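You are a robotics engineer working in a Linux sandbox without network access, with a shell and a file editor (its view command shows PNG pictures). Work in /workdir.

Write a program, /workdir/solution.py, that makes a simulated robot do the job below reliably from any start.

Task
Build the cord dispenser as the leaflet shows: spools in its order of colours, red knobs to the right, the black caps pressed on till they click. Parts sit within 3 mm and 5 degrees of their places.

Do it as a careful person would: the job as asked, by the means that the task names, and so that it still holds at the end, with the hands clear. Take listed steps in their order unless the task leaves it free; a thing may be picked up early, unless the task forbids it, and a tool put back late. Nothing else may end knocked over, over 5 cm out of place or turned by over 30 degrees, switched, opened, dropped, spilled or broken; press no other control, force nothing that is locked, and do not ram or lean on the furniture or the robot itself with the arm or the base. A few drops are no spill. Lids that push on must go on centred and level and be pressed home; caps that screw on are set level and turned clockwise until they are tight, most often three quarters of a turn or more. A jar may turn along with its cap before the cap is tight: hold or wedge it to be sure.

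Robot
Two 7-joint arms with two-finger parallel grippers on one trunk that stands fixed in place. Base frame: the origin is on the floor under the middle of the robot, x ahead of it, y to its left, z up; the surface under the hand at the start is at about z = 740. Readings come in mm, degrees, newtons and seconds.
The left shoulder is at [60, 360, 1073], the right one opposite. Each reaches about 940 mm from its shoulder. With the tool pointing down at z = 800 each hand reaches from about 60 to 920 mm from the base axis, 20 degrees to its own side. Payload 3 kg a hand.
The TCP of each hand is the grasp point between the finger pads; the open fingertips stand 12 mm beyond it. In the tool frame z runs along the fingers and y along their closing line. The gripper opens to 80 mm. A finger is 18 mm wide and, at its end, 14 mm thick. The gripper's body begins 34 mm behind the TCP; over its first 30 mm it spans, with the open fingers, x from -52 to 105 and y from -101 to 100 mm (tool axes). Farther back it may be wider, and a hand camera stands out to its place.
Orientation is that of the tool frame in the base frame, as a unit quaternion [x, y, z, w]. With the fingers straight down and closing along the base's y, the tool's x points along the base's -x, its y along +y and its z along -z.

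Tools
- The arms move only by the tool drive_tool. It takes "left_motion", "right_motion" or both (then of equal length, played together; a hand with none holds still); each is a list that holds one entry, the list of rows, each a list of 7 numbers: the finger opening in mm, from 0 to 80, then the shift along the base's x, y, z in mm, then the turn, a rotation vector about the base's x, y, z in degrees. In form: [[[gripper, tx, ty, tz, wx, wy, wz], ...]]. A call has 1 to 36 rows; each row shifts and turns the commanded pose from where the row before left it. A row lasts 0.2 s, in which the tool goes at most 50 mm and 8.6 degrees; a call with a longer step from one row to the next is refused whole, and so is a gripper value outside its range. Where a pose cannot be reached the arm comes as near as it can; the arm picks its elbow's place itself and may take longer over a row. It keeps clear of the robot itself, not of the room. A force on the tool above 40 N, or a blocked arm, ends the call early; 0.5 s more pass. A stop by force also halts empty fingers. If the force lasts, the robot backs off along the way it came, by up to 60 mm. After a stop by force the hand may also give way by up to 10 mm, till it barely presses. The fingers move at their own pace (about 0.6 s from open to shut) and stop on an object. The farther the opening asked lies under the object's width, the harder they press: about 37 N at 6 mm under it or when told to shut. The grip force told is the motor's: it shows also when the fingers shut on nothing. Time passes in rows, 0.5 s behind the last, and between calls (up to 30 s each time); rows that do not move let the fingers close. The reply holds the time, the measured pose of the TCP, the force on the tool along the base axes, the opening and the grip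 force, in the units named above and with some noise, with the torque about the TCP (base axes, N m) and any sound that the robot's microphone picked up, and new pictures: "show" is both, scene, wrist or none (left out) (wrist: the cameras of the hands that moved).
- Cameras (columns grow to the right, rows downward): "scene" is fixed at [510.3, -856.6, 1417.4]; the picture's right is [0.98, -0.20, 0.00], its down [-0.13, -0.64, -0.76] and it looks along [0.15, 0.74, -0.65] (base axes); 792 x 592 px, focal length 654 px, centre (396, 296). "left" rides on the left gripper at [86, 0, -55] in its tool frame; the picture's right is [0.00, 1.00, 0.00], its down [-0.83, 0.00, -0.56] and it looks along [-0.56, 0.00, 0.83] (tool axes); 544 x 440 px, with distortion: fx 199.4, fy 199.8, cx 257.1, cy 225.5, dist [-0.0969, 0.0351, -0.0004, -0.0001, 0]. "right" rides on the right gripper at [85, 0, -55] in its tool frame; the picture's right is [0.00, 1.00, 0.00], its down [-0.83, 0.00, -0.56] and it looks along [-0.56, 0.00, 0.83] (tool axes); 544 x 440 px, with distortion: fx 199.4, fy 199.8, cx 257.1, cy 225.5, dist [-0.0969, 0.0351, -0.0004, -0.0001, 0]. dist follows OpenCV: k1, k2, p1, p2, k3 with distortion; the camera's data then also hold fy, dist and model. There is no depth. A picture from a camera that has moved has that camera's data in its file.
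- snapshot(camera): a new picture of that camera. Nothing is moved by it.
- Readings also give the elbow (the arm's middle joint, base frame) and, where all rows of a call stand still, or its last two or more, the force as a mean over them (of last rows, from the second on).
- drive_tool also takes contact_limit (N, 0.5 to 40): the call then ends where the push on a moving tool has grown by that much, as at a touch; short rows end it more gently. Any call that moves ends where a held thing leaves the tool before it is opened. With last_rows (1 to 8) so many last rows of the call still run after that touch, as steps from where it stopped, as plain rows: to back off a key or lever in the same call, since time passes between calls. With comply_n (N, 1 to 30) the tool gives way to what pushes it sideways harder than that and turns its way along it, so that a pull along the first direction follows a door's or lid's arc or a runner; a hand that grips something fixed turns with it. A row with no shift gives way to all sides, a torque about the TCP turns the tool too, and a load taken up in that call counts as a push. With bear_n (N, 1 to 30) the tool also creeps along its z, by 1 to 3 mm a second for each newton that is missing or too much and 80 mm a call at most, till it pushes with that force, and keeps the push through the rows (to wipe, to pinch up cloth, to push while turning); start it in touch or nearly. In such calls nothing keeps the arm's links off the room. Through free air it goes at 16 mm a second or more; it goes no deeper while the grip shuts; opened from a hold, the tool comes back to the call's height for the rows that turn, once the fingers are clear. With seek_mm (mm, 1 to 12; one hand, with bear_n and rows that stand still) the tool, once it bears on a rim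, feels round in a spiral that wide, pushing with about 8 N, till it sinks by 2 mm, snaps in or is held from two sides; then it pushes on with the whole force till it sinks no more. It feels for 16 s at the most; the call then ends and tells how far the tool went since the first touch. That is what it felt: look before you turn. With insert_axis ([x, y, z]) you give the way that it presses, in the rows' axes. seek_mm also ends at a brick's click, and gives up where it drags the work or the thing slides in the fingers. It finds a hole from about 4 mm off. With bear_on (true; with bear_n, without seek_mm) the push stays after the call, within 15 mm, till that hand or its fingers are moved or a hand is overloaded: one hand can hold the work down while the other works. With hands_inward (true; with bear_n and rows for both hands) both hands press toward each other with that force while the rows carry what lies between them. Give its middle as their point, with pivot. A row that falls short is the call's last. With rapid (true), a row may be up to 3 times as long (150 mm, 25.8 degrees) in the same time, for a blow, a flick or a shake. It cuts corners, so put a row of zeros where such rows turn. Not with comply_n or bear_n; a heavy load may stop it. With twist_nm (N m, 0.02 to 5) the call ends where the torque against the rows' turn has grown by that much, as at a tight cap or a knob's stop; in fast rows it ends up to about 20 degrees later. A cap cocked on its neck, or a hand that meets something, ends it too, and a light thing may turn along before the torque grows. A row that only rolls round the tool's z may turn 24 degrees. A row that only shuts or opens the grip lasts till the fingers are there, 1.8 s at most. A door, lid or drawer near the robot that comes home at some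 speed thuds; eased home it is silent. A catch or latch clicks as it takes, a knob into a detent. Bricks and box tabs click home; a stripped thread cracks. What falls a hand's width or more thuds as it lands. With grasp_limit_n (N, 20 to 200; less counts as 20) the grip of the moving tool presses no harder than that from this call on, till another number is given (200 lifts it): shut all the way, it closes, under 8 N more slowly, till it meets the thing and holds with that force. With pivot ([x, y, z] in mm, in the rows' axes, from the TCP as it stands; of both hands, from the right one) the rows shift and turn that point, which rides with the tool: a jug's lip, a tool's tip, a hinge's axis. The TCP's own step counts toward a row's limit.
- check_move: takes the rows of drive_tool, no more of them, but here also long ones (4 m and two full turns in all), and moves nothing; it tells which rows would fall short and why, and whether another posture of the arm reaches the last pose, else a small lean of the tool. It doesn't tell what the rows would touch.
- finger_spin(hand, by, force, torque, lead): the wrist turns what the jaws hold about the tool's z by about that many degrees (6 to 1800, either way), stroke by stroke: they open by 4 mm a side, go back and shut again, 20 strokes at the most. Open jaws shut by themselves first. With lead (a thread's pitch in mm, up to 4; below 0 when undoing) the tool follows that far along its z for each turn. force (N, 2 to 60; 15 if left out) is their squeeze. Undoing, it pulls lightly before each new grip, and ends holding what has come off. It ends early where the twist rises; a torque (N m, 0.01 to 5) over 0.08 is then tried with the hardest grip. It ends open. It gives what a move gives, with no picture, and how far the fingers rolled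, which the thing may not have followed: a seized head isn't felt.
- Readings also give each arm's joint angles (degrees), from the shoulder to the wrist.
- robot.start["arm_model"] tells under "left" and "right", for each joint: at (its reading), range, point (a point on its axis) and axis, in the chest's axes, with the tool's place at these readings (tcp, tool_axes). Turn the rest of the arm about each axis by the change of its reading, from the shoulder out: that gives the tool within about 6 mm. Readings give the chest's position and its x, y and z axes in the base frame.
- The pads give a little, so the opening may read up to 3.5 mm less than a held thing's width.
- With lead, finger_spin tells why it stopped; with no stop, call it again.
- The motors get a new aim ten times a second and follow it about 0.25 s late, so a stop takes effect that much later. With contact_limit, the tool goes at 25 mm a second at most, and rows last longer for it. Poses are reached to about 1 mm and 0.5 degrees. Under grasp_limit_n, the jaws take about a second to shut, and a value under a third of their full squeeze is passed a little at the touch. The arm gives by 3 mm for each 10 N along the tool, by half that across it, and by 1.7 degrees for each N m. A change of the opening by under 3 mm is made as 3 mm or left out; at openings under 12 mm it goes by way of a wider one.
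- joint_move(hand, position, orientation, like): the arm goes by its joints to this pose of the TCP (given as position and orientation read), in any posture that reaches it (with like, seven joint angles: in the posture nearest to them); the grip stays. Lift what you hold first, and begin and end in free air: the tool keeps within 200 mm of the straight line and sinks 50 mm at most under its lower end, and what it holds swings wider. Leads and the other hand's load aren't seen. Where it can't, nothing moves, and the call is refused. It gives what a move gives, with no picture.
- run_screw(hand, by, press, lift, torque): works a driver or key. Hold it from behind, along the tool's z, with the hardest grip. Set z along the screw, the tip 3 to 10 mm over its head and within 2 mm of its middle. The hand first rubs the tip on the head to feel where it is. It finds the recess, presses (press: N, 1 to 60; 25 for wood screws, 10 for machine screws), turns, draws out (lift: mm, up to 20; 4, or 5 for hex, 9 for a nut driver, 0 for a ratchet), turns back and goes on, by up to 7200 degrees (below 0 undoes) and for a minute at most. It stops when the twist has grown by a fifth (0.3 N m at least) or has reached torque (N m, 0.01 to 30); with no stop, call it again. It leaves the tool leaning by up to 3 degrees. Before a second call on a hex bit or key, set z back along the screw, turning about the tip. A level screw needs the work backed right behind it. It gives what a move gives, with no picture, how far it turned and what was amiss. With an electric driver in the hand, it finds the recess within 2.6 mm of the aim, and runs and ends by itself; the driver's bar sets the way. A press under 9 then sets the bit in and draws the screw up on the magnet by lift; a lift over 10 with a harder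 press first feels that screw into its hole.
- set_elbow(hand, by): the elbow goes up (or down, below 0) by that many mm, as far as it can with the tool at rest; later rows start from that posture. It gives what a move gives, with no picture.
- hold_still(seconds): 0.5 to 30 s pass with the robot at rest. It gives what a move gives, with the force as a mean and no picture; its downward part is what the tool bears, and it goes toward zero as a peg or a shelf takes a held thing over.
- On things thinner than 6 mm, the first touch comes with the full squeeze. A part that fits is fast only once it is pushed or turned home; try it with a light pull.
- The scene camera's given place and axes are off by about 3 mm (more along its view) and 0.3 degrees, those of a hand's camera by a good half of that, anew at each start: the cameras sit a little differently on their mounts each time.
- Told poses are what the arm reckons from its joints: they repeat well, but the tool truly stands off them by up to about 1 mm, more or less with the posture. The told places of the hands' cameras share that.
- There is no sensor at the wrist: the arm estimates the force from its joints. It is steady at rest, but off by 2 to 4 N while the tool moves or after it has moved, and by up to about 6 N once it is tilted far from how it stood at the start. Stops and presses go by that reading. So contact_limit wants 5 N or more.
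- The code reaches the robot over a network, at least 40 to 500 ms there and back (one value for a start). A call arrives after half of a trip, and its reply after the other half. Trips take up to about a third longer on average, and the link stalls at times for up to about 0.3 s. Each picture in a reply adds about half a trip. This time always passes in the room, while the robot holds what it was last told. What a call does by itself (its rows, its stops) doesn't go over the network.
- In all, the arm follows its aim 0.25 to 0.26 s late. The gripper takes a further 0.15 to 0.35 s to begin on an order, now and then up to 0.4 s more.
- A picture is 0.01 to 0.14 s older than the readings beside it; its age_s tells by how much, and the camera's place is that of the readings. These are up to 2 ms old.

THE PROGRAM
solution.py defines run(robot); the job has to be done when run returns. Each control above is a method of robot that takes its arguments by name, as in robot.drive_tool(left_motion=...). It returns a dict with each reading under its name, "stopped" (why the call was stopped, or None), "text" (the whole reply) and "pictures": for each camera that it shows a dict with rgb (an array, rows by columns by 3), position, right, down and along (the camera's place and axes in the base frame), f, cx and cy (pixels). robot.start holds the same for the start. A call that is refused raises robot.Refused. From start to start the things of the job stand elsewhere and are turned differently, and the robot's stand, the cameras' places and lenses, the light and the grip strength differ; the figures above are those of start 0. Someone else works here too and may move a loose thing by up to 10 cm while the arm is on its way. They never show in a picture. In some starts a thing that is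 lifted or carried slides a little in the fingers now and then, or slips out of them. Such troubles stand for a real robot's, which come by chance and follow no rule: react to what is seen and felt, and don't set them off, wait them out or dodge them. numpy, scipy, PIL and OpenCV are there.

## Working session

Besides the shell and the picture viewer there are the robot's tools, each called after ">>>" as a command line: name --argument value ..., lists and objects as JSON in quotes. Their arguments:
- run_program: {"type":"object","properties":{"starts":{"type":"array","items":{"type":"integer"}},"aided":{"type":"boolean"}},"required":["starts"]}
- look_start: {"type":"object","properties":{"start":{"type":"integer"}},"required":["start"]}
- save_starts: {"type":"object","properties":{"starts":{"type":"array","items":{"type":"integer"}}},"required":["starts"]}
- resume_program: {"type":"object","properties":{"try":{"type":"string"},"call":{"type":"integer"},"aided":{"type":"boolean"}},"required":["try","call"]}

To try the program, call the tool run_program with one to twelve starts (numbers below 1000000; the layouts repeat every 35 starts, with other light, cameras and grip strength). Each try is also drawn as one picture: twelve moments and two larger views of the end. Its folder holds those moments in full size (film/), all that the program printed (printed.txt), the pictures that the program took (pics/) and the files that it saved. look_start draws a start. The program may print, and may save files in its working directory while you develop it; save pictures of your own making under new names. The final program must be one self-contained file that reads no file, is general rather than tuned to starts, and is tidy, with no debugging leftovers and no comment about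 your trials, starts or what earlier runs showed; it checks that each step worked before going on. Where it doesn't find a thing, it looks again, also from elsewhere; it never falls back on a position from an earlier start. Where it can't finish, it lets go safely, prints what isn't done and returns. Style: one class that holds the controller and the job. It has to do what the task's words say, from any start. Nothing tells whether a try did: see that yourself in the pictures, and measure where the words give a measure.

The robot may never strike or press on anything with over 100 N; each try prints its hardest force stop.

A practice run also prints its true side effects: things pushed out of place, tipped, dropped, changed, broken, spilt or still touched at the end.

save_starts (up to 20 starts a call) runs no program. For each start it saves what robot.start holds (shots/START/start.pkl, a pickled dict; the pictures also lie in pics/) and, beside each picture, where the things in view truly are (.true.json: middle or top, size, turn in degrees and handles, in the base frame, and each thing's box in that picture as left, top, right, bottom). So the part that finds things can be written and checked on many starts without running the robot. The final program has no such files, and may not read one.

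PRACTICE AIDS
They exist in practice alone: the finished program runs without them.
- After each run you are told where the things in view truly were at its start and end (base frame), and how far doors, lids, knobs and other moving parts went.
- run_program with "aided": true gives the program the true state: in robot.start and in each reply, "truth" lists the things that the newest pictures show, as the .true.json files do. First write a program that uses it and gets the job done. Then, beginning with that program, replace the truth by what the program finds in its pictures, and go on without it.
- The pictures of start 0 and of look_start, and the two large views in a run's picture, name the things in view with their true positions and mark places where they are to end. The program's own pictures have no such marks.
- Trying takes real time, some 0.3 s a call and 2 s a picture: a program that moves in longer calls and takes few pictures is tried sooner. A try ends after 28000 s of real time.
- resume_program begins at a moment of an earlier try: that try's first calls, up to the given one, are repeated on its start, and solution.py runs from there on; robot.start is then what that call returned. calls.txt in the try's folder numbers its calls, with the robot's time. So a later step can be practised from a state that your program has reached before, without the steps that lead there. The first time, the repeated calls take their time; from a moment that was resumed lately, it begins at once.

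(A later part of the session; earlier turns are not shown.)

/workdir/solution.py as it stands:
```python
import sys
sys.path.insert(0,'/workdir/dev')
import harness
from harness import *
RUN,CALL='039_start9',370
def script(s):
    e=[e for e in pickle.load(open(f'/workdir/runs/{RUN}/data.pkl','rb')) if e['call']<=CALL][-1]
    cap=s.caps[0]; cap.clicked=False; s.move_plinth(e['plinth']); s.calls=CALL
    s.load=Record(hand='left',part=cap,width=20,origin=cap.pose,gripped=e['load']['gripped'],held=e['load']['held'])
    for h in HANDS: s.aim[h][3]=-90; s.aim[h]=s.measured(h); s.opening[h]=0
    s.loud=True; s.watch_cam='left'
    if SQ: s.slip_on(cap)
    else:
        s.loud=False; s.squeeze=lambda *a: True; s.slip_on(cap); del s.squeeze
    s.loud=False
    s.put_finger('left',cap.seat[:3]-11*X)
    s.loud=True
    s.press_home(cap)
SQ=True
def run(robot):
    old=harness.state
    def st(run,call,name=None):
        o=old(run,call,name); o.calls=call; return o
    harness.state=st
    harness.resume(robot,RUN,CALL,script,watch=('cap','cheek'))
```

```bash
cd /workdir; sed -n '/slip_on/,/dispenser cheek/p' runs/042_start9/trace.txt | grep -v span | cut -c13-190 | head -42
```

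```text
slip_on first cap
   left [658.3  90.9 791.2 -89.4  -0.1   0.4] F [-1.2, 0.5, 0.9] w 18.9  
      cheek [74  0 13] 0 [752.0, 813.0] | cheek [-76   1  13] 0 [752.0, 813.0] | cap [-107  -29   13] 90 [771.0, 792.0]
   left [658.3  90.9 791.2 -89.4  -0.1   0.4] F [-1.2, 0.5, 0.8] w 18.9  
      cheek [74  0 13] 0 [752.0, 813.0] | cheek [-76   1  13] 0 [752.0, 813.0] | cap [-107  -29   13] 90 [771.0, 792.0]
   left [658.5  90.9 791.3 -89.4  -0.2  -0.3] F [-1.3, 1.4, 0.1] w 18.9  
      cheek [74  0 13] 0 [752.0, 813.0] | cheek [-76   1  13] 0 [752.0, 813.0] | cap [-107  -29   13] 90 [771.0, 792.0]
   left [658.8  74.9 791.4 -89.4  -0.2  -0.4] F [-0.7, 1.0, -0.2] w 18.9  
      cheek [74  0 13] 0 [752.0, 813.0] | cheek [-75   0  13] 0 [752.0, 813.0] | cap [-91 -28  13] 90 [771.0, 792.0]
   left [659.   73.5 791.5 -89.2  -0.3  -0.3] F [-1.4, 4.3, 1.4] w 18.9 right [ 661.7 -122.6  786.4  -89.4    0.     0.2] F [1.0, -2.5, 1.7] w 0.0  
      cheek [74  0 13] 0 [752.0, 813.0] | cheek [-75   0  14] 1 [752.0, 813.0] | cap [-89 -28  13] 90 [771.0, 793.0]
   left [659.5  73.6 791.4 -89.   -0.2  -0.1] F [-2.8, 9.9, 3.1] w 18.9 right [ 661.7 -122.3  786.4  -89.5    0.1    0.2] F [1.3, -7.7, 1.8] w 0.0  
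      cheek [74  0 13] 0 [752.0, 813.0] | cheek [-75   0  14] 1 [752.0, 813.0] | cap [-89 -28  13] 90 [771.0, 792.0]
   left [659.6  73.7 791.5 -88.8  -0.3   0. ] F [-0.1, 13.1, 3.8] w 18.9 right [ 661.9 -122.   786.3  -89.5    0.2    0.2] F [0.1, -11.1, 2.8] w 0.0  
      cheek [74  0 13] 0 [752.0, 813.0] | cheek [-75   0  14] 1 [752.0, 813.0] | cap [-90 -28  13] 90 [771.0, 792.0]
   left [659.5  74.5 791.2 -88.9  -0.3   0. ] F [-0.4, 3.0, -0.1] w 18.9 right [ 661.7 -121.9  786.3  -89.5    0.2    0.2] F [0.6, -0.1, 0.8] w 0.0  
      cheek [74  0 13] 0 [752.0, 813.0] | cheek [-75   0  13] 0 [752.0, 813.0] | cap [-90 -28  13] 90 [771.0, 792.0]
 let_go [658.8  74.2 782.9 -89.3   0.    0. ] [-89.2 -28.   13.9   0.    0.    0. ]
    left [658.6  73.9 833.3 -88.9  -0.3   0. ] F [-0.1, 1.0, 0.1] w 29.8  
       cheek [74  0 13] 0 [752.0, 813.0] | cheek [-75  -1  13] 0 [752.0, 813.0] | cap [-90 -30  13] 91 [768.0, 796.0]
put_finger left [-100.2  -28.    13.9]
press_home first cap
   left [659.2  93.4 786.4 -89.4   0.2  -0. ] F [0.5, 5.7, 0.6] w 0.0 right [ 661.6 -121.   786.8  -89.6    0.2    0.2] F [1.2, -2.4, 0.7] w 0.0  
      cheek [74  0 13] 0 [752.0, 813.0] | cheek [-75  -1  13] 0 [752.0, 813.0] | cap [-91 -30  13] 90 [768.0, 796.0]
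   left [659.3  93.4 786.4 -89.2   0.1  -0.1] F [0.2, 10.6, 1.3] w 0.0 right [ 662.4 -120.7  786.6  -89.7    0.3    0.2] F [0.2, -7.1, 1.5] w 0.0  
      cheek [74  0 13] 0 [752.0, 813.0] | cheek [-75  -1  13] 0 [752.0, 813.0] | cap [-91 -30  13] 90 [768.0, 796.0]
   left [659.4  93.3 786.4 -89.1  -0.   -0.2] F [-0.2, 15.8, 2.0] w 0.0 right [ 662.4 -120.6  786.6  -89.8    0.4    0.2] F [-0.6, -12.5, 3.9] w 0.0  
      cheek [74  0 13] 0 [752.0, 813.0] | cheek [-75  -1  13] 0 [752.0, 813.0] | cap [-91 -30  13] 90 [768.0, 796.0]
   left [659.6  93.3 786.4 -89.   -0.   -0.2] F [0.0, 18.3, 2.3] w 0.0 right [ 662.2 -120.6  786.6  -89.8    0.4    0.2] F [1.6, -15.5, 3.8] w 0.0  
      cheek [74  0 13] 0 [752.0, 813.0] | cheek [-75  -1  13] 0 [752.0, 813.0] | cap [-91 -29  13] 90 [768.0, 796.0]
   left [659.4  92.4 786.7 -89.   -0.4  -0.2] F [-1.6, 23.0, 3.0] w 0.0 right [ 662.3 -120.4  786.6  -90.     0.5    0.2] F [0.4, -21.8, 4.8] w 0.0  ['heard: snap']
      cheek [74  0 13] 0 [752.0, 813.0] | cheek [-75  -1  13] 0 [752.0, 813.0] | cap [-90 -29  13] 90 [768.0, 796.0]
   left [659.1 102.  786.2 -89.5   0.4   0.2] F [0.0, 1.3, -0.7] w 0.0 right [ 661.6 -129.6  786.5  -89.5    0.2    0.2] F [0.3, -0.7, -0.4] w 0.0  
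      cheek [73  0 13] 0 [752.0, 813.0] | cheek [-76  -1  13] 0 [752.0, 813.0] | cap [-90 -30  13] 90 [769.0, 796.0]
   left [658.3 101.9 855.4 -89.5   0.4   0.1] F [-0.9, 0.7, 0.0] w 0.0 right [ 660.9 -130.   855.8  -89.5    0.2    0.1] F [1.6, -0.2, -0.5] w 0.0  
      cheek [73  0 13] 0 [752.0, 813.0] | cheek [-76  -1  13] 0 [752.0, 813.0] | cap [-90 -30  13] 90 [769.0, 796.0]
dispenser cheek [0.5 0.7 0.3] 0
```

```bash
cd /workdir; ls; ls dev w; wc -l dev/*.py; cat w/build.py; cat w/stub.py
```

```text
dev
dev_ctx5
pics
runs
shots
solution.py
start0
w
dev:
__pycache__
base.py
core.py
exp1.py
harness.py
job.py
ld.py
m1.py
m2.py
m3.py
m4.py
m5.py
m6.py
m7.py
m7b.py
mont.py
see.py
vis.py

w:
a.png
a.py
b.png
b1.txt
b2.txt
b3.txt
b4.txt
bench.py
build.py
c.png
cal0.pkl
cal14.pkl
cal15.pkl
cheekrun.py
cheekset.py
droprun.py
e1.py
ed.py
ev.sh
fallback1.py
hist.py
m0.png
m12.png
m24.png
o.png
pads.pkl
pairs.py
q.py
spoolpairs.pkl
st.sh
stub.py
t1.py
t2.py
t3.py
t4.py
t5.py
t6.py
t_cheek.py
t_cheek2.py
t_rows.py
t_slide.py
t_slide2.py
tr.sh
why.py
    52 dev/base.py
   386 dev/core.py
   202 dev/exp1.py
   137 dev/harness.py
  1190 dev/job.py
    29 dev/ld.py
    37 dev/m1.py
    26 dev/m2.py
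    38 dev/m3.py
    23 dev/m4.py
    52 dev/m5.py
    58 dev/m6.py
    29 dev/m7.py
    33 dev/m7b.py
    16 dev/mont.py
   440 dev/see.py
    92 dev/vis.py
  2840 total
"""Concatenates dev/core, see, job into one file."""
import re,sys
parts=[open(f'/workdir/dev/{n}.py').read() for n in ('core','see','job')]
body=[re.sub(r'^(?:(?:from|import) .*\n)+\n*','',p) for p in parts]
head='''"""Builds the cord dispenser: cheeks into the plinth, spools in the leaflet's order, rods from the right, caps from the left.

A pose is (x, y, z, heading, pitch, roll) in mm and degrees. Everything is found with the hand cameras.
"""
from contextlib import suppress
from itertools import combinations, islice, permutations, product

import cv2
import numpy as np
from scipy.spatial.transform import Rotation

'''
open(sys.argv[1] if len(sys.argv)>1 else '/workdir/solution.py','w').write(head+'\n\n'.join(body))
import sys
sys.path.insert(0,'/workdir/dev')
from harness import run
```

```bash
cd /workdir; cat dev/core.py
```

```text
from itertools import product
import cv2
import numpy as np
from scipy.spatial.transform import Rotation

HANDS = ("left", "right")
X, Y, Z = np.eye(3)
DOWN = np.diag([-1.0, 1.0, -1.0])

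# The hand camera as it is meant to sit in the tool frame.
CAMERA_PLACE = np.array([85.0, 0.0, -55.0])
CAMERA_AXES = Rotation.from_euler("YZ", [-34.2, 90], degrees=True).as_matrix()
PALM_TINT = np.array([1.03, 1.0, 0.94])


class Record:
    """A plain bundle of named values."""

    def __init__(self, **values):
        self.__dict__.update(values)


# ---------------------------------------------------------------- geometry

def unit(v):
    return v / np.maximum(np.linalg.norm(v, axis=-1, keepdims=True), 1e-9)


def wrap(angle, period=360.0):
    return (angle + period / 2) % period - period / 2


def turned(rotvec):
    return Rotation.from_rotvec(np.radians(rotvec)).as_matrix()


def axes_of(heading, pitch=0.0, roll=0.0):
    """Axes whose x points along heading and rises by pitch, rolled about the level heading."""
    (ch, cp, cr), (sh, sp, sr) = np.cos(np.radians([heading, pitch, roll])), np.sin(np.radians([heading, pitch, roll]))
    return (np.array([[ch, -sh, 0], [sh, ch, 0], [0, 0, 1]]) @ np.array([[1, 0, 0], [0, cr, -sr], [0, sr, cr]])
            @ np.array([[cp, 0, -sp], [0, 1, 0], [sp, 0, cp]]))


def pose_from(place, axes, near=0.0):
    """The pose (x, y, z, heading, pitch, roll) of a frame, its heading within half a turn of near."""
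    level = np.hypot(axes[0, 1], axes[1, 1])
    if level > 1e-6:
        angles = np.arctan2([-axes[0, 1], axes[2, 0], axes[2, 1]], [axes[1, 1], axes[2, 2], level])
    else:
        angles = np.arctan2([axes[1, 0], 0, axes[2, 1]], [axes[0, 0], 1, 0])
    heading, pitch, roll = np.degrees(angles)
    return np.array([*place, near + wrap(heading - near), pitch, roll])


def pose_at(place, heading=0.0, pitch=0.0, roll=0.0):
    return np.array([*place, heading, pitch, roll], float)


def point_on(pose, local):
    return pose[:3] + np.asarray(local, float) @ axes_of(*pose[3:]).T


def point_in(pose, point):
    return (np.asarray(point, float) - pose[:3]) @ axes_of(*pose[3:])


def compose(pose, local):
    return pose_from(point_on(pose, local[:3]), axes_of(*pose[3:]) @ axes_of(*local[3:]), pose[3] + local[3])


def relative(pose, other):
    return pose_from(point_in(pose, other[:3]), axes_of(*pose[3:]).T @ axes_of(*other[3:]), other[3] - pose[3])


def inverse(pose):
    return relative(pose, np.zeros(6))


def shifted(pose, shift):
    return pose + np.r_[shift, 0, 0, 0]


def distance(a, b):
    return np.linalg.norm(a[:3] - b[:3])


def angle_between(a, b):
    return np.degrees(np.arccos(np.clip((np.sum(axes_of(*a[3:]) * axes_of(*b[3:])) - 1) / 2, -1, 1)))


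def blend(start, end, count):
    """So many poses from start to end, over which the lean and the twist about the leaning axis change evenly."""
    def split(pose):
        axes = axes_of(*pose[3:])
        lean = unit(np.cross(Z, axes[:, 2])) * np.degrees(np.arccos(min(axes[2, 2], 1)))
        return np.r_[pose[:3], lean, pose_from(pose[:3], turned(-lean) @ axes, pose[3])[3]]

    return np.array([pose_from(step[:3], turned(step[3:6]) @ axes_of(step[6]), step[6])
                     for step in np.linspace(split(start), split(end), count)])


def boxes_at(pose, shape, margin=0.0):
    """A shape is a list of boxes (middle, half size); placed at a pose, each becomes a row of middle, axes and half size."""
    axes = axes_of(*pose[3:])
    return np.array([[pose[:3] + axes @ middle, *axes.T, np.add(half, margin)] for middle, half in shape])


def heights(boxes):
    """The lowest and the highest point of these placed boxes."""
    half = (np.abs(boxes[:, 1:4, 2]) * boxes[:, 4]).sum(1)
    return (boxes[:, 0, 2] - half).min(), (boxes[:, 0, 2] + half).max()


def overlap(these, those):
    """Whether any of these placed boxes cuts into any of those."""
    a, b = np.broadcast_arrays(these[:, None], those[None])
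    across = np.cross(a[..., 1:4, None, :], b[..., None, 1:4, :]).reshape(*a.shape[:2], 9, 3)
    ways = np.concatenate([a[..., 1:4, :], b[..., 1:4, :], across], -2).swapaxes(-1, -2)
    gap = np.abs((a - b)[..., :1, :] @ ways) - sum(box[..., 4:, :] @ np.abs(box[..., 1:4, :] @ ways) for box in (a, b))
    return (gap.max(-1) < 1e-6).any()


# ----------------------------------------------------------------- cameras
# A hand's frame has x the way its camera faces, y along the closing line and z from the fingers to the wrist.

def white_balance(picture):
    """Gains that take out a hand camera's colour cast, judged by the grey palm at the foot of its picture."""
    rgb = np.asarray(picture["rgb"])
    rows, columns = rgb.shape[:2]
    palm = np.median(rgb[-rows // 11:-5, columns // 4:-columns // 4].reshape(-1, 3), 0) + 1
    return np.clip(PALM_TINT * palm[1] / palm, 0.75, 1.33)


def make_view(picture, tcp, opening, mount, gains=1.0):
    told = Rotation.from_matrix(np.array([picture["right"], picture["down"], picture["along"]], float).T).as_matrix()
    rgb = (np.asarray(picture["rgb"]) * gains / 255).astype(np.float32)
    view = Record(
        rgb=rgb, light=cv2.GaussianBlur(rgb ** 2.2, (0, 0), 0.6),
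        tcp=np.array(tcp, float), tool=told @ CAMERA_AXES.T, opening=opening, blocks=[], tints={},
        focal=np.array([picture["f"], picture.get("fy", picture["f"])]),
        centre=np.array([picture["cx"], picture["cy"]]), lens=np.array(picture.get("dist", np.zeros(5)), float))
    view.hand = pose_from(view.tcp, view.tool @ DOWN)
    return mounted(view, mount)


def mounted(view, mount):
    view.eye = view.tcp + view.tool @ (CAMERA_PLACE + mount[:3])
    view.axes = view.tool @ CAMERA_AXES @ turned(mount[3:])
    return view


def project(view, points):
    q = (points - view.eye) @ view.axes
    depth = np.maximum(q[..., 2], 1.0)
    x, y = q[..., 0] / depth, q[..., 1] / depth
    r = np.minimum(x * x + y * y, 9.0)
    k1, k2, p1, p2, k3 = view.lens
    gain = 1 + r * (k1 + r * (k2 + r * k3))
    return np.stack([x * gain + 2 * p1 * x * y + p2 * (r + 2 * x * x),
                     y * gain + p1 * (r + 2 * y * y) + 2 * p2 * x * y], -1) * view.focal + view.centre


def ray_through(view, uv):
    (fx, fy), (cx, cy) = view.focal, view.centre
    flat = cv2.undistortPointsIter(np.reshape(uv, (-1, 1, 2)).astype(float), np.array([[fx, 0, cx], [0, fy, cy], [0, 0, 1]]),
                                   view.lens, None, None, (cv2.TERM_CRITERIA_COUNT, 25, 0))[:, 0]
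    return np.c_[flat, np.ones(len(flat))] @ view.axes.T


def ground(view, uv, level):
    """Where the rays through these pixels meet the given height."""
    rays = ray_through(view, uv)
    return view.eye + rays * ((level - view.eye[2]) / np.minimum(rays[:, 2:], -0.02))


def behind(eye, points, pose, half):
    """Whether a box stands between the eye and each point."""
    start = point_in(pose, eye)
    way = point_in(pose, points) - start
    way = np.where(np.abs(way) < 1e-6, 1e-6, way)
    a, b = (-np.asarray(half) - start) / way, (np.asarray(half) - start) / way
    enter, leave = np.minimum(a, b).max(-1), np.maximum(a, b).min(-1)
    return (enter < leave) & (enter > 0) & (enter < 1)


def hand_screens(opening):
    """The boxes of the palm and the fingers that hide things from the hand's camera."""
    boxes = [((0, 0, 74), (28, 102, 41))]
    for side in (-1, 1):
        boxes += [((0, side * (opening / 2 + 8.6), -2), (11, 7.4, 11)), ((0, side * (opening / 2 + 16), 22), (13, 12, 14))]
    return boxes


def in_sight(view, points):
    uv = project(view, points)
    seen = ((uv > 4) & (uv < np.array(view.rgb.shape[1::-1]) - 5)).all(-1)
    eye, local = point_in(view.hand, view.eye), point_in(view.hand, points)
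    for middle, half in hand_screens(view.opening):
        seen &= ~behind(eye, local, pose_at(middle, 0), half)
    for pose, half in view.blocks:
        seen &= ~behind(view.eye, points, pose, half)
    return seen


def sample(image, uv):
    flat = uv.reshape(len(uv), -1, 2).astype(np.float32)
    values = cv2.remap(image, flat[..., 0], flat[..., 1], cv2.INTER_LINEAR, borderMode=cv2.BORDER_REPLICATE)
    return values.reshape(uv.shape[:-1] + image.shape[2:])


# ------------------------------------------------------------ edge fitting
# An outline is an array of rows: point, tangent, outward way, sign of the outward change (0: any), whether it shows.

def edge(a, b, out, count, sign=1, shows=True, inset=0.04):
    a, b = np.array(a, float), np.array(b, float)
    rows = np.empty((count, 11))
    rows[:, :3] = a + (b - a) * np.linspace(inset, 1 - inset, count)[:, None]
    rows[:, 3:] = [*(b - a) / np.linalg.norm(b - a), *out, sign, shows]
    return rows


def arc(centre, u, v, radius, angles, out=None, sign=1, shows=True):
    c, s = np.cos(angles)[:, None], np.sin(angles)[:, None]
    rows = np.empty((len(angles), 11))
    rows[:, :3], rows[:, 3:6] = centre + radius * (c * u + s * v), c * v - s * u
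    rows[:, 6:9] = c * u + s * v if out is None else out
    rows[:, 9], rows[:, 10] = sign, shows
    return rows


def placed(pose, parts):
    rows, axes = np.vstack(parts), axes_of(*pose[3:])
    rows[:, :9] = (rows[:, :9].reshape(-1, 3) @ axes.T).reshape(-1, 9)
    rows[:, :3] += pose[:3]
    return rows


def find_edges(view, image, outline, width, floor):
    """For each point of an outline the nearest clear edge across it: its place, normal and contrast."""
    points = outline[:, :3]
    uv = project(view, points)
    along = unit(project(view, points + 0.5 * outline[:, 3:6]) - uv)
    normal = np.stack([-along[:, 1], along[:, 0]], 1)
    normal *= np.where(((project(view, points + 0.5 * outline[:, 6:9]) - uv) * normal).sum(1) < 0, -1, 1)[:, None]
    steps = np.arange(-width - 2, width + 2.01, 0.5)
    grid = (uv[:, None, None] + steps[None, :, None, None] * normal[:, None, None]
            + np.array([-1.2, 0, 1.2])[None, None, :, None] * along[:, None, None])
    profile = sample(image, grid).mean(2).reshape(len(uv), len(steps), -1)
    change = profile[:, 2:] - profile[:, :-2]
    sign = outline[:, 9:10]
    slope = np.where(sign == 0, np.sqrt((change ** 2).mean(2)), change.mean(2) * sign)
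    contrast = slope / (np.abs(profile[:, 1:-1]).mean(2) + floor)
    steps = steps[1:-1]
    peak = np.zeros(slope.shape, bool)
    peak[:, 1:-1] = (slope[:, 1:-1] >= slope[:, :-2]) & (slope[:, 1:-1] > slope[:, 2:])
    merit = np.where(peak & (np.abs(steps) <= width), contrast * np.exp(-0.8 * (steps / width) ** 2), 0)
    row, best = np.arange(len(uv)), np.clip(merit.argmax(1), 1, len(steps) - 2)
    a, b, c = (slope[row, best + k] for k in (-1, 0, 1))
    offset = steps[best] + np.clip(0.25 * (a - c) / np.minimum(a - 2 * b + c, -1e-9), -0.5, 0.5)
    return uv + offset[:, None] * normal, normal, np.where(merit[row, best] > 0, contrast[row, best], 0)


def fit(views, model, guess, spread, channel=None, widths=(8, 6, 4, 3, 2), swell=0.01):
    """Adjusts the numbers in guess, each within about its spread, until model(numbers, view) lies on the edges seen.

    The edges are sought in the light, or in a channel that runs from about 0 to 1. They may all lie some swell pixels
    outside or inside the outline. Returns the numbers and, for the worst view, the share of the outline that found an edge.
    """
    guess, spread = np.r_[guess, 0.0], np.r_[spread, swell]
    numbers, free = guess.copy(), np.flatnonzero(spread > 0)
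    images = [channel(view) if channel else view.light for view in views]
    floor, weak = (0.7, 0.05) if channel else (0.015, 0.04)

    def misses(values):
        return [((project(view, model(values[:-1], view)[keep, :3]) - uv) * normal).sum(1) + values[-1]
                for view, (keep, uv, normal, _) in zip(views, found)]

    for width in widths:
        found = []
        for view, image in zip(views, images):
            outline = model(numbers[:-1], view)
            keep = (outline[:, 10] > 1) | (outline[:, 10] > 0) & in_sight(view, outline[:, :3])
            if keep.sum() < 6:
                return guess[:-1], 0.0
            found.append((keep, *find_edges(view, image, outline[keep], width, floor)))
        trust = np.concatenate([np.clip(f[3] / weak - 0.5, 0, 2) / 2 for f in found])
        miss = np.concatenate(misses(numbers))
        slopes = np.stack([(np.concatenate(misses(numbers + 0.02 * step)) - miss) / 0.02
                           for step in np.eye(len(numbers))[free]], 1)
        for _ in range(4):
            weight = trust / (1 + (miss / max(0.3, width / 5)) ** 2) / 0.3 ** 2
            step = np.linalg.solve(slopes.T @ (slopes * weight[:, None]) + np.diag(spread[free] ** -2.0),
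                                   slopes.T @ (weight * miss) + (numbers - guess)[free] / spread[free] ** 2)
            numbers[free] -= step
            miss = miss - slopes @ step
    return numbers[:-1], min(np.mean((np.abs(m) < 1.0) & (f[3] > weak)) for m, f in zip(misses(numbers), found))


# ---------------------------------------------------------------- outlines

PLINTH_HALF = np.array([91.8, 63.75])
PLINTH_HEIGHT = 28.0
SLOT_X = 73.5
CHEEK_HALF = np.array([50.0, 4.5, 30.5])
CHEEK_FACE_GRID = np.array([(x, CHEEK_HALF[1], z) for x in range(-44, 45, 8) for z in range(-24, 25, 8)])
ROW_Y = 28.0
ROD_TIP = 179.0


def pad_outline(view):
    parts = []
    for side in (1, -1):
        inner, outer = side * (view.opening / 2 + 1), side * (view.opening / 2 + 9.4)
        parts += [edge((-8.75, inner, -9.57), (-8.75, outer, -9.57), -Z, 6, 1, 2, 0.2),
                  edge((-8.75, outer, -9.57), (-8.75, outer, 4.44), side * Y, 8, 1, 2, 0.15),
                  edge((-8.75, outer, 4.44), (10.93, outer, 4.44), side * Y, 8, 1, 2, 0.15),
                  edge((10.93, inner, 4.44), (10.93, outer, 4.44), X, 6, 1, 2, 0.2)]
    return placed(view.hand, parts)


def plinth_outline(pose, view, open_slots=()):
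    """The plinth's frame lies in the middle of its top, x to the right and y to the back."""
    (a, b), low, eye = PLINTH_HALF, -25.8, point_in(pose, view.eye)
    parts = []
    for s in (1, -1):
        parts += [edge((-a, s * b, 0), (a, s * b, 0), s * Y, 30, 1, eye[1] * s < b - 3),
                  edge((-a, s * b, low), (a, s * b, low), s * Y - Z, 30, 1, eye[1] * s > b + 15),
                  edge((s * a, -b, 0), (s * a, b, 0), s * X, 24, 1, eye[0] * s < a - 3),
                  edge((s * a, -b, low), (s * a, b, low), s * X - Z, 24, 1, eye[0] * s > a + 15)]
        for t in (1, -1):
            parts.append(edge((s * a, t * b, low + 2), (s * a, t * b, -2), s * X + t * Y, 5, 1,
                              (eye[0] * s > a) != (eye[1] * t > b)))
    for s in open_slots:
        inner, outer, half = s * 68.23, s * 80.5, 51.55
        parts += [edge((outer, -half, 0), (outer, half, 0), s * X, 16),
                  edge((inner, -half, 0), (inner, half, 0), -s * X, 16, 1, eye[0] * s > 38),
                  *(edge((inner, t * half, 0), (outer, t * half, 0), t * Y, 3) for t in (1, -1))]
    return placed(pose, parts)


def cheek_outline(pose, view, sunk=13.0):
    """A cheek's frame lies in its middle, x along it and y through it; what lies more than sunk below that may be hidden."""
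    eye, parts = point_in(pose, view.eye), []
    for k, count in enumerate((20, 5, 12)):
        along, u, v = np.roll(np.eye(3), -k, 0)
        for one, two in product((u, -u), (v, -v)):
            corner, half = (one + two) * CHEEK_HALF, along * CHEEK_HALF
            facing = max((eye - corner) @ one, (eye - corner) @ two) > 20
            parts.append(edge(corner - half, corner + half, one + two, count, 0, facing, 0.8 / count))
    for side in (1, -1):
        parts.append(arc((side * ROW_Y, np.copysign(CHEEK_HALF[1], eye[1]), 0.5), X, Z, 4.0, np.arange(12) * np.pi / 6, None, 0,
                         abs(unit(eye)[1]) > 0.4))
    outline = placed(pose, parts)
    outline[:, 10] *= outline[:, 2] > pose[2] - sunk
    return outline


def cylinder_outline(pose, view, half, radius, flange=0.0, sign=-1, count=10):
    """The outline of a cylinder along the x of pose; between flanges that stand so far above it only its near side shows."""
    eye = point_in(pose, view.eye)
    u = unit(eye * [0, 1, 1] + 1e-6 * Z)
    v = np.cross(X, u)
    rim = np.arccos(min(radius / (np.hypot(*eye[1:]) + 1e-6), 0.9))
    parts = []
    for s in (-1, 1):
        side, facing = np.cos(rim) * u + s * np.sin(rim) * v, eye[0] * s > half
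        angles = np.linspace(-0.8, 0.8, 13) * rim + np.pi * (facing and not flange)
        parts += [edge(radius * side - half * X, radius * side + half * X, side, count, sign, inset=1.5 / count),
                  arc(s * half * X, u, v, radius + flange * facing, angles, s * X, sign)]
    return placed(pose, parts)


def spool_outline(pose, view):
    return cylinder_outline(pose, view, 15.6, 13.9, 0.8)


def button_outline(pose, view, sign=-1):
    """The outline of a cap or of a rod's knob."""
    return cylinder_outline(pose, view, 8.4, 9.9, 0, sign)


def shaft_outline(pose, view):
    """A rod's frame lies in the middle of its knob, x toward its tip."""
    shaft = cylinder_outline(compose(pose, pose_at((100, 0, 0), 0)), view, 82, 3.3, 0, -1, 14)
    tip = cylinder_outline(compose(pose, pose_at((ROD_TIP - 3.7, 0, 0), 0)), view, 3, 3.1)
    return np.vstack([shaft[:14], shaft[27:41], tip[-13:]])
```

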